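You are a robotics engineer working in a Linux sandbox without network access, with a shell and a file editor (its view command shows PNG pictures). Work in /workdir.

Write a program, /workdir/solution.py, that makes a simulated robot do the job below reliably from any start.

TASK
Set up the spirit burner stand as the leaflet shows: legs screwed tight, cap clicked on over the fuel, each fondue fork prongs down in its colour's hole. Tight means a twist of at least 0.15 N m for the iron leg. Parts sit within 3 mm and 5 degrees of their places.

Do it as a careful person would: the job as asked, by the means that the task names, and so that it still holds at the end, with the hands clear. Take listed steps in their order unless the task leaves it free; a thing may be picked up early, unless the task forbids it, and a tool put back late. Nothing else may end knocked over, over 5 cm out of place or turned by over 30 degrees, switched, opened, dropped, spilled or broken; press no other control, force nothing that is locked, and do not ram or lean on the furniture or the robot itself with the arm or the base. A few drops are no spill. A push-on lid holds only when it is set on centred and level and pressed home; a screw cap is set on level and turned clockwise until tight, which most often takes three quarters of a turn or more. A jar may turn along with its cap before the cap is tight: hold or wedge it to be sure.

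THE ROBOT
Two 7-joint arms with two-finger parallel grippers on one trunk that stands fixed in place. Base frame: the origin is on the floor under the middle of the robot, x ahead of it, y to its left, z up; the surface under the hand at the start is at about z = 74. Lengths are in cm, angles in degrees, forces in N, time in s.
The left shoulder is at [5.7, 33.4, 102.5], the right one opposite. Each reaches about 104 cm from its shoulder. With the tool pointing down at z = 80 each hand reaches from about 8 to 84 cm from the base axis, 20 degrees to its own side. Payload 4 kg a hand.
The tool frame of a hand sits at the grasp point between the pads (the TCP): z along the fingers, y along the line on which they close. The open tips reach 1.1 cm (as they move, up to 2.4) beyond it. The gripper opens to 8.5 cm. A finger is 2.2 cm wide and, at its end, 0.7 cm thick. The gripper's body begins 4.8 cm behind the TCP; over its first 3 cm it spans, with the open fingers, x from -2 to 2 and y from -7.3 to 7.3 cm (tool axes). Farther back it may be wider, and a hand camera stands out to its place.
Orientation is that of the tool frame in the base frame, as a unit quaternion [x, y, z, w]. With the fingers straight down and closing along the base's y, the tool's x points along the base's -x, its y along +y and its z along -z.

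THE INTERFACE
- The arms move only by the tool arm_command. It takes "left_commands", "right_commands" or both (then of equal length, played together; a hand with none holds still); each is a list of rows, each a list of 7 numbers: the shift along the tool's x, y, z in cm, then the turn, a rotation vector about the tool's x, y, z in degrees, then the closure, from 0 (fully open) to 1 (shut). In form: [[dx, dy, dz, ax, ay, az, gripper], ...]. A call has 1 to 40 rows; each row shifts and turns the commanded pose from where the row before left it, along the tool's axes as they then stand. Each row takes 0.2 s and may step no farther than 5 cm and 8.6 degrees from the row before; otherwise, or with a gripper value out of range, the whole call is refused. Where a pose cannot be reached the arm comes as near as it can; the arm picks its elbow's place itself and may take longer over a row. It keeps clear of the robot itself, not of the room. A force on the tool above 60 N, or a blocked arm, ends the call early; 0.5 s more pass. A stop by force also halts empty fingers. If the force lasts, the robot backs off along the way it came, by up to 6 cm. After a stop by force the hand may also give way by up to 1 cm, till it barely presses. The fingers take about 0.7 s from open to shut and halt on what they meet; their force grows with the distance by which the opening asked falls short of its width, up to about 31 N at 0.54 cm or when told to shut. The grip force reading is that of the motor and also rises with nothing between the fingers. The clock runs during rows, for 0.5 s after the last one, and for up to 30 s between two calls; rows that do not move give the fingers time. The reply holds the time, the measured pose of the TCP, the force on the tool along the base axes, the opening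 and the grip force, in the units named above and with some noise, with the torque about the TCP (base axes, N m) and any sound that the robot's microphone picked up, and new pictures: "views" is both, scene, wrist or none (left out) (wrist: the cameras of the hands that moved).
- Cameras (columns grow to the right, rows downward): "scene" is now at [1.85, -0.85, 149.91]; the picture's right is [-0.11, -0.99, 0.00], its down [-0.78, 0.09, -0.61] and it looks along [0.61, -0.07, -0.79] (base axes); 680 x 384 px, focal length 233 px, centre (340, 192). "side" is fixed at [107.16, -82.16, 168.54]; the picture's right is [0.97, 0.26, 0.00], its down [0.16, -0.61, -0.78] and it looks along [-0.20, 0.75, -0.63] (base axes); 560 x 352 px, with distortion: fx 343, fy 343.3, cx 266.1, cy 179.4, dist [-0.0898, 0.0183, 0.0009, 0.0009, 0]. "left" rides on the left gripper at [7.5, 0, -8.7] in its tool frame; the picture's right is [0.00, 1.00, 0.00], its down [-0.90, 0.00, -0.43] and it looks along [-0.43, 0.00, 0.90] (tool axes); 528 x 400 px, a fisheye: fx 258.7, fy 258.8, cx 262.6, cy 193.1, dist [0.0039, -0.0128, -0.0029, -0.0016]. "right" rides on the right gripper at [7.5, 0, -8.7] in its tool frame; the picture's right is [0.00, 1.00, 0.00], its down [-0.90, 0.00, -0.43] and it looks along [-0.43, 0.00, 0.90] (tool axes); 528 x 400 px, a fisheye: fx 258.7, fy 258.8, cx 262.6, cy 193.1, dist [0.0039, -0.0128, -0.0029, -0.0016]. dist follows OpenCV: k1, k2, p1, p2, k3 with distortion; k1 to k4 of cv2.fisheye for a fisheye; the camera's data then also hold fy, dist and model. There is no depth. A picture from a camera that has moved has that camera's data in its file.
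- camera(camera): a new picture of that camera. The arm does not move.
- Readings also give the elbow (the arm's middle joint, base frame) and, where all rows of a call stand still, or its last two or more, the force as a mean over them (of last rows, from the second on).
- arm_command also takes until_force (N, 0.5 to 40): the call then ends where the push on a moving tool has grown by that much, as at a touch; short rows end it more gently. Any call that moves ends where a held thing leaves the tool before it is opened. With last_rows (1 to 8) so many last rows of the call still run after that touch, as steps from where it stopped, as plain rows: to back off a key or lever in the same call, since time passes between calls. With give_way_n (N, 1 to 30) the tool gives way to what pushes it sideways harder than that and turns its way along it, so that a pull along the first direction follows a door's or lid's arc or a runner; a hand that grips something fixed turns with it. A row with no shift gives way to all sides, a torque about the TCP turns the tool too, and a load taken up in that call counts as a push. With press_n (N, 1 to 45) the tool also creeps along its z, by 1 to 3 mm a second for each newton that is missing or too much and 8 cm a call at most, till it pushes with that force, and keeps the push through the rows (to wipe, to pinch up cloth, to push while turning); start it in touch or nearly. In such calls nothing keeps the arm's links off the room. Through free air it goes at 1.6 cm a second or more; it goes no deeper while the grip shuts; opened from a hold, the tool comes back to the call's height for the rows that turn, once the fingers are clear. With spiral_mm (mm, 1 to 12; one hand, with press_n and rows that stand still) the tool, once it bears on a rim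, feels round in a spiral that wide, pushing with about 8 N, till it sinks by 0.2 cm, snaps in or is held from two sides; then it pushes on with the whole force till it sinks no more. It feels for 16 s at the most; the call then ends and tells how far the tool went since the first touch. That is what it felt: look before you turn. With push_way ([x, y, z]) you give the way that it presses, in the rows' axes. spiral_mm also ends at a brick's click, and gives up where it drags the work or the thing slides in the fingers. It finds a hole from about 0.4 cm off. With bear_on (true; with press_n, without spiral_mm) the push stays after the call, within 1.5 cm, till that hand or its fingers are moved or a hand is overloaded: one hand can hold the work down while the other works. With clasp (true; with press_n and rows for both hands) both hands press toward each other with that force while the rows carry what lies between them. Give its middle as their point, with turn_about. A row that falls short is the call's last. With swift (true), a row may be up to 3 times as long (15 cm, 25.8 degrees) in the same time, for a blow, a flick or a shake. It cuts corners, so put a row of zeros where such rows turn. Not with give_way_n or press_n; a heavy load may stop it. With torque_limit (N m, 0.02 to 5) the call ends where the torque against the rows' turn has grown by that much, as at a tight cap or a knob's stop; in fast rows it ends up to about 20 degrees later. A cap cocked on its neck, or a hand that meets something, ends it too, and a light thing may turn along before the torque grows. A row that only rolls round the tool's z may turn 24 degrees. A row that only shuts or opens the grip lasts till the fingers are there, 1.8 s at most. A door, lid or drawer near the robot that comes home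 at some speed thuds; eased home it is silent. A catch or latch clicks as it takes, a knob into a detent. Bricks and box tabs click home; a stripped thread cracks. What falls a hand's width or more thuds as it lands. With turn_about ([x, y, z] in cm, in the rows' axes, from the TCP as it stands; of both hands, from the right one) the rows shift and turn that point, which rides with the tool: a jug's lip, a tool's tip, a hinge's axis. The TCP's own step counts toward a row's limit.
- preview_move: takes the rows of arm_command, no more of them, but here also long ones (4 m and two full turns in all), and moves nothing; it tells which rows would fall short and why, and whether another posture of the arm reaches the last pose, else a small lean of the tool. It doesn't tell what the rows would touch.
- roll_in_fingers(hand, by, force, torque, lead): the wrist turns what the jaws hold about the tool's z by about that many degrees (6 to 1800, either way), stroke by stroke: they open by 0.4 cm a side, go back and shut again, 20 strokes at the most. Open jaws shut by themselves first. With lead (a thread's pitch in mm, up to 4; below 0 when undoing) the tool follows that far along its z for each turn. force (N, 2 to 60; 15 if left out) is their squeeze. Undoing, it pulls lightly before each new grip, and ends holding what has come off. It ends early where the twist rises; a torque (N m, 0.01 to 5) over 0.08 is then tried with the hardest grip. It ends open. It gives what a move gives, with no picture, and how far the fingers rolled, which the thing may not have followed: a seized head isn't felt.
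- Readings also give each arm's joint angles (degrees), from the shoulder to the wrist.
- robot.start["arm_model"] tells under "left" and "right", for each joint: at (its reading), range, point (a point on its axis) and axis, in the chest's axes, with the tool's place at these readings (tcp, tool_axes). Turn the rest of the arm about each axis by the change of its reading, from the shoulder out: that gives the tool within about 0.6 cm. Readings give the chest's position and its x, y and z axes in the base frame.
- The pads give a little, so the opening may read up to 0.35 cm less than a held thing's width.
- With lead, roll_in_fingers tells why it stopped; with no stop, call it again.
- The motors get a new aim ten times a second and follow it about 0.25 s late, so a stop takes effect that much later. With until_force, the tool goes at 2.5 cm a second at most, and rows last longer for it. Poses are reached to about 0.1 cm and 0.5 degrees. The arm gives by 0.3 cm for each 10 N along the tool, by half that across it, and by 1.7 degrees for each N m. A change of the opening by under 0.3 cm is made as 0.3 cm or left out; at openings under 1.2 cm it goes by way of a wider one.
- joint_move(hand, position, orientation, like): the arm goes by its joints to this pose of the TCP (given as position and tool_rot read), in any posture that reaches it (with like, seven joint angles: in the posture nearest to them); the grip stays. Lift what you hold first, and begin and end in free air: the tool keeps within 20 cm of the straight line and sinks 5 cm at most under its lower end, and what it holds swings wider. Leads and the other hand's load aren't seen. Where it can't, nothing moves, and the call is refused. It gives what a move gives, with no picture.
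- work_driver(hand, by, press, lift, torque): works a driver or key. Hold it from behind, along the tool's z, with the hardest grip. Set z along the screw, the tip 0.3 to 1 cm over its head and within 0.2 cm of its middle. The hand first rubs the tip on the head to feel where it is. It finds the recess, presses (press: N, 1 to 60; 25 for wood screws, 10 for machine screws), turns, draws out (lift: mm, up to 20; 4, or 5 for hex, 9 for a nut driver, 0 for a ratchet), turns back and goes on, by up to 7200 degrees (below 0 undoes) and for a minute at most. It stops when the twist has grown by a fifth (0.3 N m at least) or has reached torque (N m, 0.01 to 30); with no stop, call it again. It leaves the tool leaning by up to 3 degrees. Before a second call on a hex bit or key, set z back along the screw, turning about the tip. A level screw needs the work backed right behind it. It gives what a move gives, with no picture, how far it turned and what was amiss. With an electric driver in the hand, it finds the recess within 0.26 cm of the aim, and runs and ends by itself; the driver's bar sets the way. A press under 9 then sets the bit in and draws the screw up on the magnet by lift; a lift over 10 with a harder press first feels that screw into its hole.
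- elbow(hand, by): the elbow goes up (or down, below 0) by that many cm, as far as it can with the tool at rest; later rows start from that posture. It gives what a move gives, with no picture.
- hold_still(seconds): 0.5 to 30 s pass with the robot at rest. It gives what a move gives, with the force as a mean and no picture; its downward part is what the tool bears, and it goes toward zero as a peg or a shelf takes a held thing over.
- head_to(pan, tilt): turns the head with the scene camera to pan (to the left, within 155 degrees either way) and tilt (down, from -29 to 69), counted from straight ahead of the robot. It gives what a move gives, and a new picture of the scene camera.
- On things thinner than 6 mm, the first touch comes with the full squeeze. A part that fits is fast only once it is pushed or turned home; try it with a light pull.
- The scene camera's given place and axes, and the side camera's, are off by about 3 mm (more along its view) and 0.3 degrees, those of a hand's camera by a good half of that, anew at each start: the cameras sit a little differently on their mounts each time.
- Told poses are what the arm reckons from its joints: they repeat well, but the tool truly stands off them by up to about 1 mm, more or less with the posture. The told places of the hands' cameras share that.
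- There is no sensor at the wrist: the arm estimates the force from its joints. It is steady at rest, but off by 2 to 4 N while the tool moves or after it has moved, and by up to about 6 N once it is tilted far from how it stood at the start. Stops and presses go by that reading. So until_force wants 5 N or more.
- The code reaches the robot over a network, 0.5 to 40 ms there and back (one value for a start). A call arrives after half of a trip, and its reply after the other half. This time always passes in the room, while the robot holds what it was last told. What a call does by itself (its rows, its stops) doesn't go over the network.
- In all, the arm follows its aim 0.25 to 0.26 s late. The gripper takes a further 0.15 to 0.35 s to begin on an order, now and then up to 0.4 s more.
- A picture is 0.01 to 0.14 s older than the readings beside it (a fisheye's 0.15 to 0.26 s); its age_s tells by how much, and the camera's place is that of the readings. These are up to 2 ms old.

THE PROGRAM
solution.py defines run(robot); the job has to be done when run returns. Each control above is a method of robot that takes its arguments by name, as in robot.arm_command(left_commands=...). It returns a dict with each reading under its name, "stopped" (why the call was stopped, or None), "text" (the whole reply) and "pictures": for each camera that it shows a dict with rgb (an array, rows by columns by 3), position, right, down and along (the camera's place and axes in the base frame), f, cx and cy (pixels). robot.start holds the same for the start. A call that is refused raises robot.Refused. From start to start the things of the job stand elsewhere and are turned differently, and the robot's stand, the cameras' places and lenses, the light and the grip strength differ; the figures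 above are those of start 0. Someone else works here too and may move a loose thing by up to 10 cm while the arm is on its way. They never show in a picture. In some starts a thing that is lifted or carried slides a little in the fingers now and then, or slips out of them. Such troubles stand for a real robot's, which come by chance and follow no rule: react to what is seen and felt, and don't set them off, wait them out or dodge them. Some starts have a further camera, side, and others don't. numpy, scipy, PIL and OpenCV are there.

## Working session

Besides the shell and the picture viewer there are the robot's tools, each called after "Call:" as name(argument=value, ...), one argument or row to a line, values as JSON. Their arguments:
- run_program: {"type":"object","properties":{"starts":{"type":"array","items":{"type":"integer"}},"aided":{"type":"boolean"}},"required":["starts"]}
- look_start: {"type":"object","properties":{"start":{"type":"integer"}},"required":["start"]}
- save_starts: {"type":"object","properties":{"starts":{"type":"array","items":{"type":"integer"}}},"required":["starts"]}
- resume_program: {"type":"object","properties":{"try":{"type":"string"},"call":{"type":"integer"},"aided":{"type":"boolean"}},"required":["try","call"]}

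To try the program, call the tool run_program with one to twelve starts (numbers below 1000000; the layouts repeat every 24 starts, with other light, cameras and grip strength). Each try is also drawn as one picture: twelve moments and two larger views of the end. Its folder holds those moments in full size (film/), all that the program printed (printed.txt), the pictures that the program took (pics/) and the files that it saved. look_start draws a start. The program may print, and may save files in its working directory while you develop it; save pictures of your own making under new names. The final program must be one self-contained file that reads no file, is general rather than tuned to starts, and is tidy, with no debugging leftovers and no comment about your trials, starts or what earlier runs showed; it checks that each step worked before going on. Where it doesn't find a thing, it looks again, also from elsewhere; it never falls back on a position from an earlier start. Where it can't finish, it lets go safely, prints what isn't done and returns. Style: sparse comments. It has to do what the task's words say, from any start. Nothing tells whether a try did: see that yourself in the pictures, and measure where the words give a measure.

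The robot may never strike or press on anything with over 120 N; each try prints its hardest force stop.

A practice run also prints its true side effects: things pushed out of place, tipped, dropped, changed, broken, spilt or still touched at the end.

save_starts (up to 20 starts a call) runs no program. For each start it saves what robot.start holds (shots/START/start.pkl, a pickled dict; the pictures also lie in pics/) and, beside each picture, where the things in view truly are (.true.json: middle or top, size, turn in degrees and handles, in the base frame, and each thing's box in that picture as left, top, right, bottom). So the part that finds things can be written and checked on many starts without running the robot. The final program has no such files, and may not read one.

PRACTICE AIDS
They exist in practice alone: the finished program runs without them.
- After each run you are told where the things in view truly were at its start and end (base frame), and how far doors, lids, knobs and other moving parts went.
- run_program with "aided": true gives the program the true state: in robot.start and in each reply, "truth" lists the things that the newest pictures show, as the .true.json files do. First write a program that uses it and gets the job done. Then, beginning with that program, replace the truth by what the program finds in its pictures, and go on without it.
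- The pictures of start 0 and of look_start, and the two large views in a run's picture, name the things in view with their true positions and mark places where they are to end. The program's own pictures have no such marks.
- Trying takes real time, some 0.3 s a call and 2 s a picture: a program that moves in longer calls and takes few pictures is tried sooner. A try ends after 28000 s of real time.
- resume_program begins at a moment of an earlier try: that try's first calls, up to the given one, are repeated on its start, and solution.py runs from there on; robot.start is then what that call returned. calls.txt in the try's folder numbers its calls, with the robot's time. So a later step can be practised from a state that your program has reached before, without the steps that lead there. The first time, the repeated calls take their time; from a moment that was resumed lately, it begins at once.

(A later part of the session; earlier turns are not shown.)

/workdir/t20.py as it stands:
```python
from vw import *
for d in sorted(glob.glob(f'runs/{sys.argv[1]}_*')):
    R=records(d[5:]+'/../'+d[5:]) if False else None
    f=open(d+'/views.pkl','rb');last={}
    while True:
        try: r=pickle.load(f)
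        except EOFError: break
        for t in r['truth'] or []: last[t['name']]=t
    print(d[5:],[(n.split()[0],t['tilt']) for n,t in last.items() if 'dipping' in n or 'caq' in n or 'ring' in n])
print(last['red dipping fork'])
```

Call:
run_program(
  starts=[200,201,202,203,204,205,206,207,208,209,210,211],
  aided=true,
)

```text
start 200: the program ran to its end; ended at 1443 s after 784 calls; force stops 0; side effects: none; picture: runs/056_start200/film.png
truly, at the start (base frame, cm): fondue board middle [49.3, 4.6, 77.5], turned -2.0 degrees; burner cup middle [72.5, 7.6, 75.2], turned -149.0 degrees; fuel tin middle [75.3, -11.8, 75.4], turned 151.0 degrees; pot ring middle [48.9, 36.0, 74.7], turned 78.0 degrees; small caquelon middle [79.9, 48.9, 77.4], turned 63.0 degrees; red dipping fork middle [55.7, -15.1, 76.1], turned -83.0 degrees; yellow dipping fork middle [56.2, -19.3, 76.1], turned -83.0 degrees; green dipping fork middle [56.7, -23.4, 76.1], turned -83.0 degrees; blue dipping fork middle [57.2, -27.6, 76.1], turned -83.0 degrees; iron leg middle [73.6, 25.6, 75.3], turned 108.0 degrees; iron leg middle [39.7, 20.4, 75.3], turned 154.0 degrees; iron leg middle [74.1, 15.9, 75.3], turned -7.0 degrees; burner cap middle [78.1, -31.2, 75.1], turned -49.0 degrees; fork rest middle [54.5, -21.6, 75.0], turned -83.0 degrees
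truly, at the end (base frame, cm): fondue board middle [49.1, 4.7, 77.5], turned -2.0 degrees; burner cup middle [45.3, 4.8, 77.2], turned 97.0 degrees; fuel tin middle [45.3, 4.8, 77.8], turned -108.0 degrees; pot ring middle [45.3, 4.8, 85.3], turned 118.0 degrees; small caquelon middle [42.9, 2.2, 88.9], turned -132.0 degrees; red dipping fork middle [60.3, -1.5, 87.0], turned 119.0 degrees; yellow dipping fork middle [59.4, 1.7, 87.0], turned -33.0 degrees; green dipping fork middle [59.6, 5.8, 87.0], turned -32.0 degrees; blue dipping fork middle [59.7, 9.8, 87.0], turned -32.0 degrees; iron leg middle [39.7, 1.8, 80.7], turned 61.0 degrees; iron leg middle [45.5, 11.2, 80.7], turned 167.0 degrees; iron leg middle [50.8, 1.4, 80.7], turned 89.0 degrees; burner cap middle [45.3, 4.8, 78.5], turned 71.0 degrees
113 s: the burner cup has moved
end 1443 s, cpu 36 s, calls 784

start 201: the program ran to its end; ended at 1689 s after 979 calls; force stops 0; side effects: none; picture: runs/056_start201/film.png
truly, at the start (base frame, cm): fondue board middle [59.8, -1.0, 77.5], turned 19.0 degrees; burner cup middle [48.2, 22.4, 75.2], turned -25.0 degrees; fuel tin middle [34.2, 25.0, 75.4], turned -77.0 degrees; pot ring middle [74.5, -37.3, 74.7], turned 173.0 degrees; small caquelon middle [47.4, -41.5, 77.4], turned 92.0 degrees; red dipping fork middle [67.4, 18.1, 76.1], turned 87.0 degrees; yellow dipping fork middle [67.7, 22.3, 76.1], turned 87.0 degrees; green dipping fork middle [67.9, 26.5, 76.1], turned 87.0 degrees; blue dipping fork middle [68.1, 30.7, 76.1], turned 87.0 degrees; iron leg middle [84.4, 0.0, 75.3], turned 58.0 degrees; iron leg middle [62.4, -33.8, 75.3], turned 97.0 degrees; iron leg middle [63.2, -19.6, 75.3], turned 159.0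 degrees; burner cap middle [58.1, 38.5, 75.1], turned -177.0 degrees; leaflet middle [31.6, -5.8, 87.3], turned 91.0 degrees; fork rest middle [69.8, 24.3, 75.0], turned 87.0 degrees
truly, at the end (base frame, cm): fondue board middle [59.9, -1.0, 77.5], turned 19.0 degrees; burner cup middle [56.3, -2.3, 77.2], turned -36.0 degrees; fuel tin middle [56.2, -2.2, 77.8], turned -106.0 degrees; pot ring middle [56.4, -2.2, 85.3], turned 139.0 degrees; small caquelon middle [55.1, -5.7, 88.9], turned -111.0 degrees; red dipping fork middle [72.6, -3.1, 87.0], turned 94.0 degrees; yellow dipping fork middle [71.3, 0.7, 87.0], turned 95.0 degrees; green dipping fork middle [69.8, 4.3, 87.0], turned 79.0 degrees; blue dipping fork middle [68.6, 8.2, 87.0], turned 94.0 degrees; iron leg middle [54.2, 3.8, 80.7], turned 142.0 degrees; iron leg middle [52.2, -7.1, 80.7], turned 143.0 degrees; iron leg middle [62.6, -3.5, 80.7], turned -87.0 degrees; burner cap middle [56.3, -2.3, 78.5], turned 139.0 degrees
152 s: the fuel tin has moved
301 s: the leg 1 slipped out of the fingers
833 s: the leg 3 has slid too far to be screwed in
end 1690 s, cpu 46 s, calls 979

start 202: the program ran to its end; ended at 1566 s after 811 calls; force stops 0; side effects: none; picture: runs/056_start202/film.png
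truly, at the start (base frame, cm): fondue board middle [50.3, 3.4, 77.5], turned -115.0 degrees; burner cup middle [71.7, -27.7, 75.2], turned 24.0 degrees; fuel tin middle [79.3, -23.2, 75.4], turned -153.0 degrees; pot ring middle [57.6, 47.6, 74.7], turned -6.0 degrees; small caquelon middle [80.9, 42.4, 77.4], turned 85.0 degrees; red dipping fork middle [54.0, -17.5, 76.1], turned -85.0 degrees; yellow dipping fork middle [54.4, -21.7, 76.1], turned -85.0 degrees; green dipping fork middle [54.8, -25.9, 76.1], turned -85.0 degrees; blue dipping fork middle [55.2, -30.0, 76.1], turned -85.0 degrees; iron leg middle [72.7, 5.6, 75.3], turned 52.0 degrees; iron leg middle [52.0, 34.0, 75.3], turned 179.0 degrees; iron leg middle [71.9, 21.2, 75.3], turned -99.0 degrees; burner cap middle [62.2, -42.3, 75.1], turned -132.0 degrees; fork rest middle [52.6, -23.9, 75.0], turned -85.0 degrees
truly, at the end (base frame, cm): fondue board middle [50.1, 3.5, 77.5], turned -114.0 degrees; burner cup middle [51.7, 7.0, 77.2], turned 60.0 degrees; fuel tin middle [51.7, 7.0, 77.8], turned -74.0 degrees; pot ring middle [51.6, 6.9, 85.3], turned 6.0 degrees; small caquelon middle [50.2, 10.2, 88.9], turned 116.0 degrees; red dipping fork middle [40.7, -3.3, 87.0], turned 125.0 degrees; yellow dipping fork middle [44.3, -4.9, 87.0], turned 141.0 degrees; green dipping fork middle [47.1, -7.4, 87.0], turned -55.0 degrees; blue dipping fork middle [50.8, -9.2, 87.0], turned -39.0 degrees; iron leg middle [46.4, 3.2, 80.7], turned -74.0 degrees; iron leg middle [51.0, 13.3, 80.7], turned -124.0 degrees; iron leg middle [57.4, 4.3, 80.7], turned -49.0 degrees; burner cap middle [51.7, 7.0, 78.5], turned -85.0 degrees
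510 s: the leg 2 has moved
end 1566 s, cpu 36 s, calls 811

start 203: the program ran to its end; ended at 1444 s after 793 calls; force stops 0; side effects: none; picture: runs/056_start203/film.png
truly, at the start (base frame, cm): fondue board middle [52.0, 9.5, 77.5], turned 162.0 degrees; burner cup middle [84.1, -13.0, 75.2], turned -133.0 degrees; fuel tin middle [49.1, -28.7, 75.4], turned -110.0 degrees; pot ring middle [47.5, 41.4, 74.7], turned -53.0 degrees; small caquelon middle [80.3, 59.3, 77.4], turned 114.0 degrees; red dipping fork middle [66.2, -7.6, 76.1], turned -90.0 degrees; yellow dipping fork middle [66.1, -11.8, 76.1], turned -90.0 degrees; green dipping fork middle [66.1, -16.0, 76.1], turned -90.0 degrees; blue dipping fork middle [66.1, -20.2, 76.1], turned -90.0 degrees; iron leg middle [66.3, 40.7, 75.3], turned 81.0 degrees; iron leg middle [76.4, 24.2, 75.3], turned -157.0 degrees; iron leg middle [82.8, 40.9, 75.3], turned 155.0 degrees; burner cap middle [68.0, -33.1, 75.1], turned -137.0 degrees; fork rest middle [64.1, -13.8, 75.0], turned -90.0 degrees
truly, at the end (base frame, cm): fondue board middle [51.9, 9.5, 77.5], turned 162.0 degrees; burner cup middle [55.5, 8.5, 77.2], turned -167.0 degrees; fuel tin middle [55.5, 8.4, 77.8], turned -82.0 degrees; pot ring middle [55.6, 8.4, 85.3], turned 42.0 degrees; small caquelon middle [58.7, 10.1, 88.9], turned 32.0 degrees; red dipping fork middle [44.0, 19.0, 87.0], turned 132.0 degrees; yellow dipping fork middle [42.8, 15.3, 87.0], turned 133.0 degrees; green dipping fork middle [41.6, 11.5, 87.0], turned 132.0 degrees; blue dipping fork middle [40.3, 7.6, 87.0], turned 132.0 degrees; iron leg middle [61.8, 9.7, 80.7], turned 103.0 degrees; iron leg middle [51.2, 13.1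, 80.7], turned 75.0 degrees; iron leg middle [53.5, 2.3, 80.7], turned 60.0 degrees; burner cap middle [55.5, 8.5, 78.5], turned -96.0 degrees
end 1444 s, cpu 42 s, calls 793

start 204: the program ran to its end; ended at 1700 s after 930 calls; force stops 0; side effects: none; picture: runs/056_start204/film.png
truly, at the start (base frame, cm): fondue board middle [61.3, 0.4, 77.5], turned 173.0 degrees; burner cup middle [48.8, 16.7, 75.2], turned -164.0 degrees; fuel tin middle [49.0, 25.7, 75.4], turned 101.0 degrees; pot ring middle [64.5, -40.6, 74.7], turned 89.0 degrees; small caquelon middle [37.7, -41.1, 77.4], turned 103.0 degrees; red dipping fork middle [70.6, 21.6, 76.1], turned 84.0 degrees; yellow dipping fork middle [71.1, 25.8, 76.1], turned 84.0 degrees; green dipping fork middle [71.6, 29.9, 76.1], turned 84.0 degrees; blue dipping fork middle [72.0, 34.1, 76.1], turned 84.0 degrees; iron leg middle [89.7, -21.3, 75.3], turned -4.0 degrees; iron leg middle [72.9, -20.7, 75.3], turned 138.0 degrees; iron leg middle [54.8, -17.5, 75.3], turned -105.0 degrees; burner cap middle [37.9, 24.9, 75.1], turned -122.0 degrees; leaflet middle [31.1, -4.5, 87.3], turned 90.0 degrees; fork rest middle [73.3, 27.6, 75.0], turned 84.0 degrees
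truly, at the end (base frame, cm): fondue board middle [57.7, 1.8, 77.5], turned 172.0 degrees; burner cup middle [61.5, 1.2, 77.2], turned -169.0 degrees; fuel tin middle [61.4, 1.3, 77.8], turned 96.0 degrees; pot ring middle [61.5, 1.3, 85.3], turned 172.0 degrees; small caquelon middle [64.2, 3.7, 88.9], turned 42.0 degrees; red dipping fork middle [47.5, 8.7, 87.0], turned -37.0 degrees; yellow dipping fork middle [47.7, 5.7, 87.0], turned 143.0 degrees; green dipping fork middle [47.1, 1.7, 87.0], turned 143.0 degrees; blue dipping fork middle [46.8, -2.3, 87.0], turned 128.0 degrees; iron leg middle [56.3, 5.2, 80.7], turned -37.0 degrees; iron leg middle [67.3, 3.7, 80.7], turned -17.0 degrees; iron leg middle [60.5, -5.0, 80.7], turned 27.0 degrees; burner cap middle [61.5, 1.2, 78.5], turned -147.0 degrees
314 s: the leg 1 has moved
end 1700 s, cpu 72 s, calls 930

start 205: the program ran to its end; ended at 1718 s after 956 calls; force stops 0; side effects: none; picture: runs/056_start205/film.png
truly, at the start (base frame, cm): fondue board middle [62.5, -0.9, 77.5], turned 87.0 degrees; burner cup middle [41.2, 29.8, 75.2], turned 167.0 degrees; fuel tin middle [75.5, 40.8, 75.4], turned -117.0 degrees; pot ring middle [79.4, -40.6, 74.7], turned -67.0 degrees; small caquelon middle [41.5, -39.5, 77.4], turned 84.0 degrees; red dipping fork middle [68.3, 17.7, 76.1], turned 89.0 degrees; yellow dipping fork middle [68.4, 21.9, 76.1], turned 89.0 degrees; green dipping fork middle [68.4, 26.1, 76.1], turned 89.0 degrees; blue dipping fork middle [68.5, 30.3, 76.1], turned 89.0 degrees; iron leg middle [85.6, -4.9, 75.3], turned -52.0 degrees; iron leg middle [75.1, -24.1, 75.3], turned -135.0 degrees; iron leg middle [56.9, -24.0, 75.3], turned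 -12.0 degrees; burner cap middle [46.2, -2.2, 75.1], turned -125.0 degrees; leaflet middle [31.1, -4.5, 87.3], turned 90.0 degrees; fork rest middle [70.4, 24.0, 75.0], turned 89.0 degrees
truly, at the end (base frame, cm): fondue board middle [62.5, -1.0, 77.5], turned 86.0 degrees; burner cup middle [62.3, -4.7, 77.2], turned 147.0 degrees; fuel tin middle [62.2, -4.7, 77.8], turned -166.0 degrees; pot ring middle [62.2, -4.7, 85.3], turned -33.0 degrees; small caquelon middle [64.8, -7.2, 88.9], turned -43.0 degrees; red dipping fork middle [69.4, 8.7, 87.0], turned 11.0 degrees; yellow dipping fork middle [65.7, 9.9, 87.0], turned 116.0 degrees; green dipping fork middle [61.8, 10.2, 87.0], turned 116.0 degrees; blue dipping fork middle [57.7, 10.4, 87.0], turned 116.0 degrees; iron leg middle [55.9, -4.3, 80.7], turned -84.0 degrees; iron leg middle [65.8, 0.6, 80.7], turned -121.0 degrees; iron leg middle [65.1, -10.4, 80.7], turned -71.0 degrees; burner cap middle [62.3, -4.7, 78.5], turned -148.0 degrees
769 s: the leg 3 slipped out of the fingers
869 s: the leg 3 slipped out of the fingers
end 1718 s, cpu 78 s, calls 956

start 206: the program ran to its end; ended at 1536 s after 834 calls; force stops 0; side effects: none; picture: runs/056_start206/film.png
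truly, at the start (base frame, cm): fondue board middle [52.4, 1.9, 77.5], turned -82.0 degrees; burner cup middle [74.9, -7.6, 75.2], turned -117.0 degrees; fuel tin middle [71.6, -20.1, 75.4], turned -73.0 degrees; pot ring middle [47.4, 36.9, 74.7], turned -154.0 degrees; small caquelon middle [83.0, 41.2, 77.4], turned -87.0 degrees; red dipping fork middle [55.6, -18.4, 76.1], turned -99.0 degrees; yellow dipping fork middle [55.0, -22.6, 76.1], turned -99.0 degrees; green dipping fork middle [54.3, -26.7, 76.1], turned -99.0 degrees; blue dipping fork middle [53.7, -30.9, 76.1], turned -99.0 degrees; iron leg middle [39.2, 21.9, 75.3], turned -29.0 degrees; iron leg middle [67.9, 13.9, 75.3], turned -102.0 degrees; iron leg middle [70.5, 3.4, 75.3], turned 25.0 degrees; burner cap middle [79.6, -33.4, 75.1], turned -138.0 degrees; fork rest middle [52.7, -24.3, 75.0], turned -99.0 degrees
truly, at the end (base frame, cm): fondue board middle [52.3, 2.0, 77.5], turned -82.0 degrees; burner cup middle [51.9, 5.7, 77.2], turned -50.0 degrees; fuel tin middle [51.8, 5.7, 77.8], turned -49.0 degrees; pot ring middle [51.9, 5.7, 85.3], turned 157.0 degrees; small caquelon middle [48.9, 7.5, 88.9], turned 148.0 degrees; red dipping fork middle [47.5, -8.9, 87.0], turned -157.0 degrees; yellow dipping fork middle [51.4, -9.4, 87.0], turned -38.0 degrees; green dipping fork middle [55.5, -9.1, 87.0], turned -22.0 degrees; blue dipping fork middle [59.7, -8.5, 87.0], turned -8.0 degrees; iron leg middle [58.2, 6.5, 80.7], turned 56.0 degrees; iron leg middle [49.4, -0.2, 80.7], turned -112.0 degrees; iron leg middle [47.9, 10.8, 80.7], turned 119.0 degrees; burner cap middle [51.9, 5.7, 78.5], turned -40.0 degrees
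1000 s: the pot ring has moved
end 1536 s, cpu 36 s, calls 834

start 207: the program ran to its end; ended at 1728 s after 951 calls; force stops 0; side effects: none; picture: runs/056_start207/film.png
truly, at the start (base frame, cm): fondue board middle [45.9, 2.6, 77.5], turned -60.0 degrees; burner cup middle [66.1, -11.6, 75.2], turned -178.0 degrees; fuel tin middle [74.9, -32.2, 75.4], turned -68.0 degrees; pot ring middle [48.4, 41.8, 74.7], turned 84.0 degrees; small caquelon middle [77.1, 43.2, 77.4], turned -70.0 degrees; red dipping fork middle [60.6, -19.5, 76.1], turned -98.0 degrees; yellow dipping fork middle [59.9, -23.6, 76.1], turned -98.0 degrees; green dipping fork middle [59.3, -27.8, 76.1], turned -98.0 degrees; blue dipping fork middle [58.7, -32.0, 76.1], turned -98.0 degrees; iron leg middle [79.1, 21.6, 75.3], turned 84.0 degrees; iron leg middle [38.8, 25.7, 75.3], turned -100.0 degrees; iron leg middle [49.1, 26.2, 75.3], turned 164.0 degrees; burner cap middle [53.4, -40.4, 75.1], turned 176.0 degrees; fork rest middle [57.7, -25.4, 75.0], turned -98.0 degrees
truly, at the end (base frame, cm): fondue board middle [45.8, 2.5, 77.5], turned -59.0 degrees; burner cup middle [44.0, 5.8, 77.2], turned -145.0 degrees; fuel tin middle [44.0, 5.6, 77.8], turned -3.0 degrees; pot ring middle [43.9, 5.7, 85.3], turned 61.0 degrees; small caquelon middle [40.3, 6.3, 88.9], turned 170.0 degrees; red dipping fork middle [45.8, -10.4, 87.0], turned -30.0 degrees; yellow dipping fork middle [49.2, -7.3, 87.0], turned -150.0 degrees; green dipping fork middle [52.6, -6.3, 87.0], turned -30.0 degrees; blue dipping fork middle [56.4, -4.3, 87.0], turned -14.0 degrees; iron leg middle [38.3, 8.8, 80.7], turned 76.0 degrees; iron leg middle [49.4, 8.9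, 80.7], turned -157.0 degrees; iron leg middle [44.0, -0.7, 80.7], turned 172.0 degrees; burner cap middle [44.0, 5.8, 78.5], turned -141.0 degrees
158 s: the fuel tin is not where it was
808 s: the leg 3 has slid too far to be screwed in
1038 s: the pot ring slipped out of the fingers
1240 s: the yellow fork slipped out of the fingers
1283 s: the yellow fork has moved
1321 s: the fingers missed the yellow fork
1358 s: the yellow fork has moved
1414 s: the yellow fork slipped out of the fingers
end 1728 s, cpu 52 s, calls 951

start 208: the program ran to its end; ended at 1527 s after 811 calls; force stops 0; side effects: none; picture: runs/056_start208/film.png
truly, at the start (base frame, cm): fondue board middle [53.1, 0.7, 77.5], turned 97.0 degrees; burner cup middle [70.5, -10.2, 75.2], turned -39.0 degrees; fuel tin middle [83.6, -29.1, 75.4], turned -75.0 degrees; pot ring middle [45.7, 43.9, 74.7], turned 41.0 degrees; small caquelon middle [80.5, 40.0, 77.4], turned 173.0 degrees; red dipping fork middle [58.8, -19.0, 76.1], turned -86.0 degrees; yellow dipping fork middle [59.1, -23.2, 76.1], turned -86.0 degrees; green dipping fork middle [59.4, -27.4, 76.1], turned -86.0 degrees; blue dipping fork middle [59.6, -31.5, 76.1], turned -86.0 degrees; iron leg middle [57.0, 21.2, 75.3], turned 59.0 degrees; iron leg middle [71.3, 5.6, 75.3], turned 168.0 degrees; iron leg middle [39.0, 22.0, 75.3], turned 129.0 degrees; burner cap middle [77.9, -42.5, 75.1], turned 26.0 degrees; fork rest middle [57.2, -25.4, 75.0], turned -86.0 degrees
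truly, at the end (base frame, cm): fondue board middle [52.8, 0.8, 77.5], turned 95.0 degrees; burner cup middle [53.1, -2.9, 77.2], turned -26.0 degrees; fuel tin middle [53.1, -2.8, 77.8], turned 42.0 degrees; pot ring middle [53.1, -3.0, 85.3], turned -145.0 degrees; small caquelon middle [55.9, -5.0, 88.9], turned -35.0 degrees; red dipping fork middle [58.3, 12.4, 87.0], turned 124.0 degrees; yellow dipping fork middle [54.2, 12.0, 87.0], turned 125.0 degrees; green dipping fork middle [50.3, 11.7, 87.0], turned 125.0 degrees; blue dipping fork middle [46.1, 11.5, 87.0], turned 140.0 degrees; iron leg middle [56.8, -8.1, 80.7], turned 88.0 degrees; iron leg middle [46.7, -3.5, 80.7], turned 53.0 degrees; burner cap middle [53.1, -2.9, 78.5], turned 123.0 degrees
826 s: the leg 3 slipped out of the fingers
end 1527 s, cpu 39 s, calls 811

start 209: the program ran to its end; ended at 1703 s after 964 calls; force stops 0; side effects: none; picture: runs/056_start209/film.png
truly, at the start (base frame, cm): fondue board middle [64.5, -9.2, 77.5], turned 90.0 degrees; burner cup middle [52.2, 36.8, 75.2], turned -118.0 degrees; fuel tin middle [70.1, 33.5, 75.4], turned 107.0 degrees; pot ring middle [65.3, -33.2, 74.7], turned -177.0 degrees; small caquelon middle [48.9, -40.1, 77.4], turned -90.0 degrees; red dipping fork middle [69.0, 12.9, 76.1], turned 87.0 degrees; yellow dipping fork middle [69.2, 17.1, 76.1], turned 87.0 degrees; green dipping fork middle [69.4, 21.3, 76.1], turned 87.0 degrees; blue dipping fork middle [69.6, 25.5, 76.1], turned 87.0 degrees; iron leg middle [81.3, 3.4, 75.3], turned 74.0 degrees; iron leg middle [83.3, -26.5, 75.3], turned -59.0 degrees; iron leg middle [50.0, -12.6, 75.3], turned 78.0 degrees; burner cap middle [29.6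, 22.8, 75.1], turned -19.0 degrees; leaflet middle [35.7, -3.9, 87.3], turned 87.0 degrees; fork rest middle [71.3, 19.1, 75.0], turned 87.0 degrees
truly, at the end (base frame, cm): fondue board middle [64.5, -9.2, 77.5], turned 90.0 degrees; burner cup middle [64.5, -13.0, 77.2], turned 107.0 degrees; fuel tin middle [64.5, -13.0, 77.8], turned 124.0 degrees; pot ring middle [64.5, -13.0, 85.3], turned -150.0 degrees; small caquelon middle [67.2, -15.2, 88.9], turned -40.0 degrees; red dipping fork middle [70.6, 0.9, 87.0], turned 15.0 degrees; yellow dipping fork middle [67.1, 1.8, 87.0], turned 120.0 degrees; green dipping fork middle [62.9, 1.8, 87.0], turned 119.0 degrees; blue dipping fork middle [58.9, 1.8, 87.0], turned 120.0 degrees; iron leg middle [67.7, -18.5, 80.7], turned -174.0 degrees; iron leg middle [67.7, -7.4, 80.7], turned 1.0 degrees; iron leg middle [58.1, -13.0, 80.7], turned 80.0 degrees; burner cap middle [64.5, -13.0, 78.5], turned -14.0 degrees
549 s: the leg 2 has moved
end 1703 s, cpu 48 s, calls 964

start 210: the program ran to its end; ended at 1513 s after 841 calls; force stops 0; side effects: none; picture: runs/056_start210/film.png
truly, at the start (base frame, cm): fondue board middle [53.8, -2.4, 77.5], turned 128.0 degrees; burner cup middle [74.8, -45.2, 75.2], turned -95.0 degrees; fuel tin middle [87.6, -35.7, 75.4], turned -123.0 degrees; pot ring middle [57.3, 39.5, 74.7], turned 27.0 degrees; small caquelon middle [83.0, 40.4, 77.4], turned -19.0 degrees; red dipping fork middle [65.8, -23.1, 76.1], turned -89.0 degrees; yellow dipping fork middle [65.9, -27.3, 76.1], turned -89.0 degrees; green dipping fork middle [66.0, -31.5, 76.1], turned -89.0 degrees; blue dipping fork middle [66.0, -35.7, 76.1], turned -89.0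 degrees; iron leg middle [76.3, 17.4, 75.3], turned 109.0 degrees; iron leg middle [61.0, 18.9, 75.3], turned -168.0 degrees; iron leg middle [76.8, -4.0, 75.3], turned 35.0 degrees; burner cap middle [63.3, -43.5, 75.1], turned 65.0 degrees; fork rest middle [63.9, -29.4, 75.0], turned -89.0 degrees
truly, at the end (base frame, cm): fondue board middle [53.8, -2.5, 77.5], turned 128.0 degrees; burner cup middle [56.1, -5.4, 77.2], turned -42.0 degrees; fuel tin middle [56.1, -5.4, 77.8], turned 151.0 degrees; pot ring middle [56.0, -5.5, 85.3], turned -112.0 degrees; small caquelon middle [59.5, -5.5, 88.9], turned -2.0 degrees; red dipping fork middle [51.7, 9.1, 87.0], turned -23.0 degrees; yellow dipping fork middle [49.4, 7.4, 87.0], turned 98.0 degrees; green dipping fork middle [46.0, 5.5, 87.0], turned 158.0 degrees; blue dipping fork middle [42.3, 3.1, 87.0], turned -172.0 degrees; iron leg middle [51.0, -9.4, 80.7], turned 68.0 degrees; iron leg middle [55.2, 0.9, 80.7], turned -110.0 degrees; iron leg middle [62.0, -7.9, 80.7], turned 68.0 degrees; burner cap middle [56.1, -5.4, 78.5], turned 105.0 degrees
154 s: the fuel tin has moved
end 1513 s, cpu 45 s, calls 841

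start 211: the program ran to its end; ended at 1653 s after 903 calls; force stops 0; side effects: none; picture: runs/056_start211/film.png
truly, at the start (base frame, cm): fondue board middle [61.6, -3.3, 77.5], turned 39.0 degrees; burner cup middle [48.4, 19.5, 75.2], turned -145.0 degrees; fuel tin middle [48.0, 30.5, 75.4], turned 8.0 degrees; pot ring middle [76.7, -44.7, 74.7], turned -46.0 degrees; small caquelon middle [50.1, -41.6, 77.4], turned 81.0 degrees; red dipping fork middle [67.3, 21.4, 76.1], turned 78.0 degrees; yellow dipping fork middle [68.2, 25.5, 76.1], turned 78.0 degrees; green dipping fork middle [69.0, 29.6, 76.1], turned 78.0 degrees; blue dipping fork middle [69.8, 33.7, 76.1], turned 78.0 degrees; iron leg middle [84.1, -10.3, 75.3], turned 33.0 degrees; iron leg middle [69.6, -25.3, 75.3], turned -44.0 degrees; iron leg middle [51.4, -23.6, 78.7], turned 77.0 degrees; burner cap middle [38.4, 26.8, 75.1], turned -165.0 degrees; leaflet middle [33.2, -3.5, 87.3], turned 91.0 degrees; fork rest middle [70.5, 27.1, 75.0], turned 78.0 degrees
truly, at the end (base frame, cm): fondue board middle [61.5, -3.3, 77.5], turned 38.0 degrees; burner cup middle [58.6, -5.6, 77.2], turned -151.0 degrees; fuel tin middle [58.5, -5.7, 77.8], turned -10.0 degrees; pot ring middle [58.6, -5.7, 85.3], turned 38.0 degrees; small caquelon middle [58.5, -9.2, 88.9], turned -91.0 degrees; red dipping fork middle [73.8, -2.0, 87.0], turned 10.0 degrees; yellow dipping fork middle [71.3, 1.0, 87.0], turned 9.0 degrees; green dipping fork middle [68.8, 4.2, 87.0], turned 9.0 degrees; blue dipping fork middle [66.4, 7.3, 87.0], turned 9.0 degrees; iron leg middle [64.9, -4.7, 80.7], turned -134.0 degrees; iron leg middle [54.6, -0.7, 80.7], turned -44.0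 degrees; iron leg middle [56.2, -11.6, 80.7], turned 88.0 degrees; burner cap middle [58.6, -5.6, 78.5], turned 159.0 degrees
end 1653 s, cpu 40 s, calls 903
```

```bash
cd /workdir && python t20.py 056 | cut -c1-150; grep "yellow fork\|LANDED\|grasped" runs/056_start207/log.txt | grep -v "  fit " | awk -F'[[s]' '$2>1230 && $2<1470' | cut -c1-130
```

```text
056_start200 [('pot', 0), ('small', 0), ('red', 3), ('yellow', 4), ('green', 3), ('blue', 3)]
056_start201 [('pot', 0), ('small', 0), ('red', 3), ('yellow', 3), ('green', 2), ('blue', 2)]
056_start202 [('pot', 0), ('small', 0), ('red', 3), ('yellow', 4), ('green', 2), ('blue', 3)]
056_start203 [('pot', 0), ('small', 0), ('red', 3), ('yellow', 4), ('green', 4), ('blue', 3)]
056_start204 [('pot', 0), ('small', 0), ('red', 3), ('yellow', 3), ('green', 2), ('blue', 4)]
056_start205 [('pot', 0), ('small', 0), ('red', 4), ('yellow', 3), ('green', 3), ('blue', 3)]
056_start206 [('pot', 0), ('small', 0), ('red', 3), ('yellow', 3), ('green', 4), ('blue', 3)]
056_start207 [('pot', 0), ('small', 0), ('red', 3), ('yellow', 3), ('green', 3), ('blue', 2)]
056_start208 [('pot', 0), ('small', 0), ('red', 4), ('yellow', 3), ('green', 3), ('blue', 3)]
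056_start209 [('pot', 0), ('small', 0), ('red', 3), ('yellow', 3), ('green', 2), ('blue', 3)]
056_start210 [('pot', 0), ('small', 0), ('red', 3), ('yellow', 3), ('green', 4), ('blue', 4)]
056_start211 [('pot', 0), ('small', 0), ('red', 4), ('yellow', 5), ('green', 4), ('blue', 4)]
{'name': 'red dipping fork', 'centre': [73.8, -2.0, 87.0], 'size': [1.1, 1.1, 22.0], 'yaw': 10.0, 'tilt': 4, 'foot_top_z': [76.0, 98.0]}
[1234s c651]   grasped 1.07
[1240s c656]   SWING the yellow fork slipped out of the fingers [ 37.9  50.2 -34.8  50.1  48.9  73.1 -79.1] [ 29.99  46.51 -31.97 
[1240s c656] !! 1240 s: the yellow fork slipped out of the fingers
[1258s c664]   LANDED [('yellow dipping fork', [63.7, -15.6, 74.5], 90)]
[1258s c664] survey unsure: [('yellow fork', [57.0, -15.0])] missing: []
[1265s c669]   locate yellow fork True 0.84/153 at [ 57.16 -15.38  74.55] by [0.22 0.06 0.  ] 2.8deg
[1265s c669] grasp yellow fork right cost 5.9 tilt 0 to [51.5  23.26 74.55]
[1279s c674]   locate yellow fork True 0.91/153 at [ 57.1  -15.49  74.55] by [-0.06 -0.11  0.  ] 0.5deg
[1283s c677]   locate yellow fork True 0.90/147 at [ 57.3  -15.52  74.98] by [ 0.21 -0.02  0.43] 5.4deg
[1283s c677] !! 1283 s: the yellow fork has moved
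[1297s c683] grasp yellow fork left cost 6.7 tilt 5 to [51.5  23.26 74.55]
[1309s c690]   locate yellow fork True 0.82/153 at [ 57.15 -15.59  75.28] by [-0.16 -0.07  0.3 ] 2.5deg
[1313s c693]   locate yellow fork True 0.82/148 at [ 57.17 -15.61  75.26] by [ 0.02 -0.02 -0.02] 0.7deg
[1316s c696]   locate yellow fork True 0.79/130 at [ 57.19 -15.6   75.33] by [0.02 0.01 0.07] 2.3deg
[1321s c701] !! 1321 s: the fingers missed the yellow fork
[1333s c709] survey unsure: [('yellow fork', [57.0, -16.0])] missing: []
[1340s c714]   locate yellow fork True 0.90/153 at [ 57.18 -15.44  74.55] by [-0.01  0.15 -0.78] 4.8deg
[1340s c714] grasp yellow fork right cost 6.4 tilt 0 to [51.5  23.26 74.55]
[1354s c719]   locate yellow fork True 0.89/153 at [ 57.1  -15.58  74.55] by [-0.07 -0.13  0.  ] 0.4deg
[1358s c722]   locate yellow fork True 0.85/147 at [ 57.3  -15.56  74.95] by [0.2  0.02 0.4 ] 5.1deg
[1358s c722] !! 1358 s: the yellow fork has moved
[1372s c728] grasp yellow fork left cost 7.2 tilt 5 to [51.5  23.26 74.55]
[1385s c735]   locate yellow fork True 0.73/153 at [ 57.13 -15.62  75.26] by [-0.17 -0.07  0.31] 2.3deg
[1390s c738]   locate yellow fork True 0.83/146 at [ 57.16 -15.65  75.22] by [ 0.03 -0.02 -0.05] 2.6deg
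[1393s c741]   locate yellow fork True 0.83/132 at [ 57.19 -15.66  75.27] by [ 0.03 -0.01  0.05] 0.8deg
[1398s c746]   grasped 1.07
[1414s c756] !! 1414 s: the yellow fork slipped out of the fingers
[1426s c763]   LANDED [('yellow dipping fork', [56.6, 13.4, 74.5], 90)]
[1426s c763] survey unsure: [('yellow fork', [60.0, 8.0])] missing: []
[1434s c768]   locate yellow fork True 0.90/153 at [59.88  7.7  74.55] by [-0.45 -0.29 -4.02] 0.4deg
[1434s c768] grasp yellow fork right cost 4.6 tilt 45 to [49.52 -7.77 76.05]
[1448s c776]   locate yellow fork True 0.96/153 at [59.82  7.9  74.55] by [-0.06  0.2   0.  ] 0.0deg
[1452s c779]   locate yellow fork True 0.91/129 at [59.83  7.84 74.55] by [ 0.01 -0.06  0.  ] 0.1deg
[1455s c782]   locate yellow fork True 0.93/103 at [59.81  7.91 74.55] by [-0.02  0.07  0.  ] 0.2deg
[1460s c787]   grasped 1.07
```

```bash
cd /workdir && wc -l src/*.py && cat src/h_sight.py
```

```text
   111 src/a_base.py
    65 src/b_arm.py
   218 src/c_view.py
   128 src/c_wpaint.py
   109 src/d_solid.py
   581 src/e_parts.py
   226 src/f_plan.py
   158 src/g_arm.py
   280 src/h_sight.py
   238 src/i_choice.py
    94 src/j_finder.py
   137 src/k_handler.py
   299 src/l_job.py
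     4 src/z_run.py
  2648 total


BALL = unit(box_edges([-1, -1, -1], [1, 1, 1], 3))
WIDE, NARROW = (20, 12, 7, 4, 2.5), (6, 3.5, 2.5, 2)
ASLANT = vec(0, 0, 0.7, 6, 6, 0)
PLAIN = 0.55


def best_of(fits):
    return max(fits, key=lambda fit: fit.score * min(1, fit.count / 90))


def at_level(thing, pose, eye, height):
    """The pose moved along the line of sight till the thing's pivot is at this height."""
    sight = eye - pose @ thing.pivot
    return pose + sight * (height - eye[2] + sight[2]) / sight[2]


class Sight:
    """Keeps the world's poses in line with the pictures."""

    def __init__(self, world, arms=()):
        self.world, self.arms = world, arms

    def painted(self, view, skip=()):
        """The view's paints, with the arms and the things not skipped blanked out."""
        view = copy.copy(view)
        view.free = view.free.copy()
        for arm in self.arms:
            if view.tool is None or norm(arm.pose.p - view.tool.p) > 5:
                for *centre, radius in arm.spheres():
                    if (centre - view.pose.p) @ view.pose.z > radius + 3:
                        view.hide(centre + radius * BALL, 1)
        for thing in self.world.known(skip):
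            self.blank(view, thing)
        points = lattice(np.arange(28, 92, 1.5), np.arange(-57, 58, 1.5), [TABLE])
        points = points[self.world.room(points[:, None], 0.0, [self.world.leaflet]) > 1]
        pixels = view.project(points)
        near = view.sees(pixels) & (norm(points - view.pose.p) < 1.6 * (view.pose.p[2] - TABLE))
        colours = view.sample(view.rgb, pixels)[near]
        return Painted(view, np.median(colours if len(colours) > 20 else view.rgb[view.free > 0], 0))

    def blank(self, view, thing):
        world = self.world
        opaque = {world.board: [Board.block], world.leaflet: [Leaflet.sheet, Leaflet.foot], world.rest: []}
        for solid in opaque.get(thing, thing.solids):
            points = thing.pose @ solid.skin()
            points = points[unit(points - view.pose.p) @ view.pose.z > 0.25]
            if len(points) > 2:
                view.hide(points, 0)

    def matches(self, thing, painted, low, high, count, least):
        view, found = painted.view, [match for look in thing.looks for match in painted.search(look, low, high, count)]
        poses = [level for score, pose in sorted(found, key=lambda match: -match[0]) if score > least
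                 for level in self.levels(thing, thing.turned_right(pose, view), view.pose.p)]
        twins = [other for other in self.world.known([thing]) if type(other) is type(thing) is Leg]
        return [pose for pose in poses if not any(leg.is_at(pose) for leg in twins)]

    def levels(self, thing, pose, eye):
        """A pose found as if on the table, raised along the line of sight where it may lie on something."""
        for base in (self.world.board, self.world.rest):
            if base.pose is not None and isinstance(thing, Part):
                plate = base.solids[0]
                raised = at_level(thing, pose, eye, (pose @ thing.pivot)[2] + 2 * plate.half[2])
                local = (base.pose @ plate.frame).inverse()
                overlap = [(plate.half - np.abs(local @ level @ thing.skin))[:, :2].min(1).max()
                           for level in (pose, raised)]
                if max(overlap) > 0:
                    return [raised] if min(overlap) > 2 else [pose, raised]
        return [pose]

    def find_table(self, view):
        """Bounds the table top by the stretch in which most is wood, along x and along y."""
        world, painted = self.world, self.painted(view)
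        xs, ys = (np.arange(world.low[i], world.high[i]) for i in (0, 1))
        wood = view.sample(painted.map("wood"), view.project(lattice(xs, ys, [TABLE]))).reshape(len(ys), len(xs))
        shares = wood[np.abs(ys) < 45].mean(0), wood[:, np.abs(xs - 60) < 30].mean(1)
        for i, (places, share) in enumerate(zip((xs, ys), shares)):
            total = np.cumsum(share - 0.3)
            last = np.argmax(total - np.minimum.accumulate(total))
            world.low[i], world.high[i] = places[np.argmin(total[:last + 1])], places[last]

    def leaflet_in(self, view):
        """How plainly the leaflet shows, by its paints and its edges together, and where."""
        world, leaflet = self.world, self.world.leaflet
        painted = self.painted(view, world.things)

        def rated(start):
            fit = self.fit(leaflet, [view], start, leaflet.slack, WIDE[1:])
            paints = max(painted.agreement(look.patches, fit.pose.p[None], fit.pose.R[None])[0]
                         for look in leaflet.looks)
            return fit.score * paints, flat(at_height(fit.pose.p, TABLE), fit.pose.yaw)

        found = [rated(leaflet.pose)] if leaflet.pose else []
        if not found or found[0][0] < PLAIN:
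            found += [rated(pose) for look in leaflet.looks
                      for _, pose in painted.search(look, world.low, world.high + 5 * X[:2], 6)]
        return max(found, key=lambda pair: pair[0])

    def survey(self, view, wanted=None, least=0.55):
        """Looks for the loose things in a wide view; those that are not where they were become unsure."""
        world = self.world
        order = [world.board, world.pot, world.ring, world.rest, *world.forks,
                 world.cup, world.cap, world.tin, *world.legs]
        loose = [thing for thing in order if thing.home is None and thing in (wanted or order)]
        painted = self.painted(view, loose)
        for thing in sorted(loose, key=lambda thing: not thing.sure):
            if thing.pose is not None and painted.near(thing.look_for(thing.pose), thing.pose) > 0.42:
                self.blank(painted.view, thing)
                continue
            high = np.minimum(world.high - 2, [100, 90])
            poses = [pose for pose in self.matches(thing, painted, world.low + 2, high, 4, least)
                     if not any(thing.alike(pose, other) for other in thing.refuted)]
            if thing.sure:
                thing.sure, thing.hints = False, poses[:2]
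            elif poses:
                world.put(thing, poses[0])
                self.blank(painted.view, thing)

    def fit(self, thing, views, pose, slack, reaches, frame=None, skip=()):
        return Fit(views, thing.outline, pose, slack, reaches, frame or Pose(pose @ thing.pivot),
                   lambda points, eye: self.world.in_sight(points, eye, [thing, *skip]),
                   0.7 if isinstance(thing, Fork) and not slack[2] else 0.2)

    def refined(self, thing, view, pose, slack, reaches):
        fit = self.fit(thing, [view], pose, slack, reaches)
        pose = thing.turned_right(fit.pose, view) if isinstance(thing, Ring) else fit.pose
        fit = self.fit(thing, [view], pose, slack, NARROW)
        fit.score *= self.world.on_table(fit.pose @ thing.pivot[None], 2)
        return fit

    def gap(self, part, pose):
        return self.world.room((pose @ part.skin)[None], 0.0, [part])[0]

    def askew(self, part, view, pose):
        """Poses in which a part may lie aslant on something beside this one."""
        if self.gap(part, pose) > 1.5:
            return []
        point = pose @ part.pivot
        ray = (view.pose.p - point) / (view.pose.p - point)[2]
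        return [pose.about(point, turn(heading(way), tilt)) + ray * rise
                for way, tilt in ((0, 0), *((way, 14) for way in range(0, 360, 60))) for rise in (-1, 0, 1)]

    def tumbled(self, leg, view, reach):
        """Poses in which a leg may lean on something, going by the brass and iron that show."""
        painted = self.painted(view, [leg, *(part for part in self.world.parts if isinstance(part, (Round, Ring)))])
        look, middle, eye, found = Leg.looks[0], leg.centre[:2], view.pose.p, []
        for _, spot in painted.search(Leg.glint, middle - reach, middle + reach):
            ray = unit(spot.p - eye)
            level = unit(np.cross(ray, UP + 0.01))
            sides = np.array([turn(ray, degrees) @ level for degrees in range(0, 360, 6)])
            for slope, height in itertools.product(heading(np.arange(-60, 61, 12)), TABLE + np.arange(1.5, 9)):
                axes = slope[0] * np.cross(ray, sides) + slope[1] * ray
                R = np.stack([np.cross(sides, axes), sides, axes], -1)
                feet = eye + ray * (height - eye[2]) / ray[2] - Leg.collar * axes
                score = painted.agreement(look.keys + look.patches, feet, R)
                found.append((score.max(), Pose(feet[np.argmax(score)], R[np.argmax(score)])))
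        return [pose for score, pose in sorted(found, key=lambda match: -match[0])[:20] if score > 0.4]

    def lying_on(self, part, view, best, guess, reach):
        """The fit of a part that rests aslant on something, if that is plainly better than the best level one."""
        places = [best.pose] if best.score > 0.5 else [guess] if part.is_at(guess) else [guess, part.pose]
        starts = [start for place in places for start in self.askew(part, view, place)]
        starts += self.tumbled(part, view, reach) if isinstance(part, Leg) else []
        fits = [self.refined(part, view, pose, part.slack + ASLANT, WIDE[1:]) for pose in starts]
        fits = [fit for fit in fits if fit.score > 0.65 and fit.matched > 1.2 * best.matched
                and (fit.pose @ part.skin)[:, 2].min() > TABLE - 0.4]
        return max(fits, key=lambda fit: fit.matched, default=best)

    def flattened(self, part, view, best):
        """The level fit in place of a slanting one, unless it is plainly worse."""
        pose, eye = part.levelled(part.nearest(best.pose)), view.pose.p
        if between(pose.z, best.pose.z) < 0.5:
            return best
        best = self.refined(part, view, part.nearest(best.pose), part.slack, NARROW)
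        pose = at_level(part, pose, eye, (part.look_for(pose).stance @ part.pivot)[2])
        level = best_of([self.refined(part, view, start, part.slack, WIDE[1:])
                         for start in self.levels(part, pose, eye)])
        return level if level.matched > 0.86 * best.matched else best

    def traced(self, part, painted, poses, slack):
        """The best fit of a round part within 2.4 cm of any of the poses, sought by its edges."""
        view, steps, found = painted.view, np.arange(-2.4, 2.5, 0.3), []
        shifts = lattice(steps, steps, [0])
        for pose in poses:
            edges = moved(part.outline(pose.inverse() @ view.pose.p)[::3], pose)
            merits = (view.contrast(edges, shifts) - 0.4).sum(1)
            found.append((merits.max(), pose + shifts[np.argmax(merits)]))
        starts = [pose for _, pose in sorted(found, key=lambda match: -match[0])[:16]]
        starts += [pose.about(pose @ part.middle, turn(UP, 180)) for pose in starts if abs(pose.z[2]) < 0.1]
        fits = [self.refined(part, view, pose, slack, WIDE[2:]) for pose in starts]
        return max(fits, key=lambda fit: (part.fills(fit.pose, painted), fit.merit))

    def overturned(self, part, view, reach):
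        """The best fit of a round part in any level stance or, if that is poor, leaning on something."""
        painted, tiles = self.painted(view, [part]), np.arange(2.5 - reach, reach, 5)
        poses = [flat(spot, yaw) @ (look.stance + -look.pivot * [1, 1, 0])
                 for look in part.looks for spot in part.centre * [1, 1, 0] + lattice(tiles, tiles, [0])
                 for yaw in (range(0, 360, 15) if abs(look.stance.z[2]) < 0.7 else [0])]
        poses = [level for pose in poses for level in self.levels(part, pose, view.pose.p)]
        best = self.traced(part, painted, poses, part.slack)
        if best.score < 0.8 and part.upset:
            other = self.traced(part, painted, part.propped(best.pose @ part.middle), part.slack + ASLANT)
            best = other if other.merit > best.merit + 15 else best
        return best

    def by_handle(self, pot, view, pose, slack):
        """The fit with the handle where its paint shows or, if it does not, where it was."""
        yaw = pot.handle_in(pose, self.painted(view, self.world.things))
        if yaw is None:
            return self.refined(pot, view, pose @ flat([0, 0, 0], (pose.inverse() @ pot.pose).yaw), slack, NARROW)
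        # The gleam along the handle passes for an edge.
        fits = [self.refined(pot, view, pose @ flat([0, 0, 0], yaw + off), slack, NARROW) for off in (0, 4, -4)]
        return max(fits, key=lambda fit: fit.merit + 6 * (fit is fits[0]))

    def bedded(self, fork, view, best):
        """A fork may lie on a rest that has been overlooked or, once it has fallen, with its shaft on an edge."""
        def lying_at(height, slant):
            pose = at_level(fork, fork.levelled(best.pose), view.pose.p, TABLE + height)
            pose = pose.about(pose @ fork.pivot, turn(unit(np.cross(UP, pose.z)), slant))
            return self.refined(fork, view, pose, fork.slack + ASLANT / 4 * bool(slant), WIDE[1:])

        if (best.pose @ fork.pivot)[2] < TABLE + 1:
            best = max(best, lying_at(2.1, 0), key=lambda fit: fit.score + 0.06 * (fit is best))
        if fork.has_fallen and best.score < 0.85 and self.gap(fork, best.pose) < 1.5:
            fits = [lying_at(1.2, slant) for slant in (3, 6, 9)]
            best = max(best, *fits, key=lambda fit: fit.score - 0.05 * (fit is best))
        return best

    def leaning(self, fork, view):
        """The best fit of a fork that leans on the rim of its hole."""
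        rim = Pose(self.world.board.pose @ Board.holes[fork.colour])
        upright = Pose(rim.p - 5 * UP, align(fork.pose.z, UP) @ fork.pose.R)
        starts = [upright.about(rim.p, turn(np.cross(UP, way), 4)) + 0.25 * way
                  for way in heading(np.arange(0, 360, 45))]
        return best_of([self.fit(fork, [view], start, [0.08, 0.08, 0.05, 3, 3, 8], WIDE[1:], rim) for start in starts])

    def nearby(self, thing, view, reach):
        """The best fit at the known place or, failing that, within reach of it."""
        slack = thing.slack + ASLANT / 2 * (between(thing.pose.z, thing.levelled(thing.pose).z) > 2)
        best = self.refined(thing, view, thing.pose, slack, NARROW if thing.sure else WIDE)
        starts = [thing.pose]
        if best.score < (0.7 if thing.sure else 0.9) and reach and not thing.upset:
            middle, painted = (thing.pose @ thing.pivot)[:2], self.painted(view, [thing])
            starts = self.matches(thing, painted, middle - reach, middle + reach, 1, 0.3)[:4] or starts
            best = best_of([best, *(self.refined(thing, view, pose, thing.slack, WIDE) for pose in starts)])
        if (best.score < 0.7 or thing.upset) and reach and isinstance(thing, Round):
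            other = self.overturned(thing, view, 5 if thing.sure and best.score > 0.7 else reach)
            best = other if other.merit > best.merit + 15 * thing.sure else best
        if isinstance(thing, Fork) and not thing.sure:
            best = self.refined(thing, view, thing.turned_right(best.pose, view), slack, WIDE[2:])
        if best.score < 0.8 and reach and isinstance(thing, Leg) and best.pose.z[2] < 0.7:
            best = best_of([best, self.refined(thing, view, thing.spun(best.pose), thing.slack, WIDE[1:])])
        if best.score < 0.5 and not thing.sure:
            best = best_of([best, *(self.refined(thing, view, thing.pose + shift, thing.slack, WIDE[1:])
                                    for shift in 1.2 * heading(np.arange(0, 360, 60)))])
        if isinstance(thing, Pot):
            best = self.by_handle(thing, view, best.pose, slack)
        if not reach or not isinstance(thing, Part):
            return best
        if best.score < 0.7 or isinstance(thing, Leg) and self.gap(thing, best.pose) < -0.5:
            best = self.lying_on(thing, view, best, starts[0], reach)
        best = self.flattened(thing, view, best)
        return self.bedded(thing, view, best) if isinstance(thing, Fork) else best

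    def locate(self, thing, view, reach=13):
        """Finds a thing near its known place in a hand's view; tells whether it did."""
        world, stands = self.world, isinstance(thing, Fork) and thing.stands
        fit = self.leaning(thing, view) if stands else self.nearby(thing, view, reach)
        fitted = [leg for leg in world.legs if leg.home and leg is not thing and isinstance(thing, Leg)]
        if thing.upset and reach and (fit.score < 0.6 or not thing.fills(fit.pose, self.painted(view, [thing]))):
            return False
        on_trust = thing.sure and reach
        if thing is world.pot and not thing.has_handle(fit.pose, self.painted(view, world.things), on_trust):
            return False
        if fit.score < 0.5 or fit.count < 45 or any(leg.is_at(fit.pose) for leg in fitted):
            return False
        world.put(thing, thing.nearest(fit.pose))
        thing.sure = True
        return True
```

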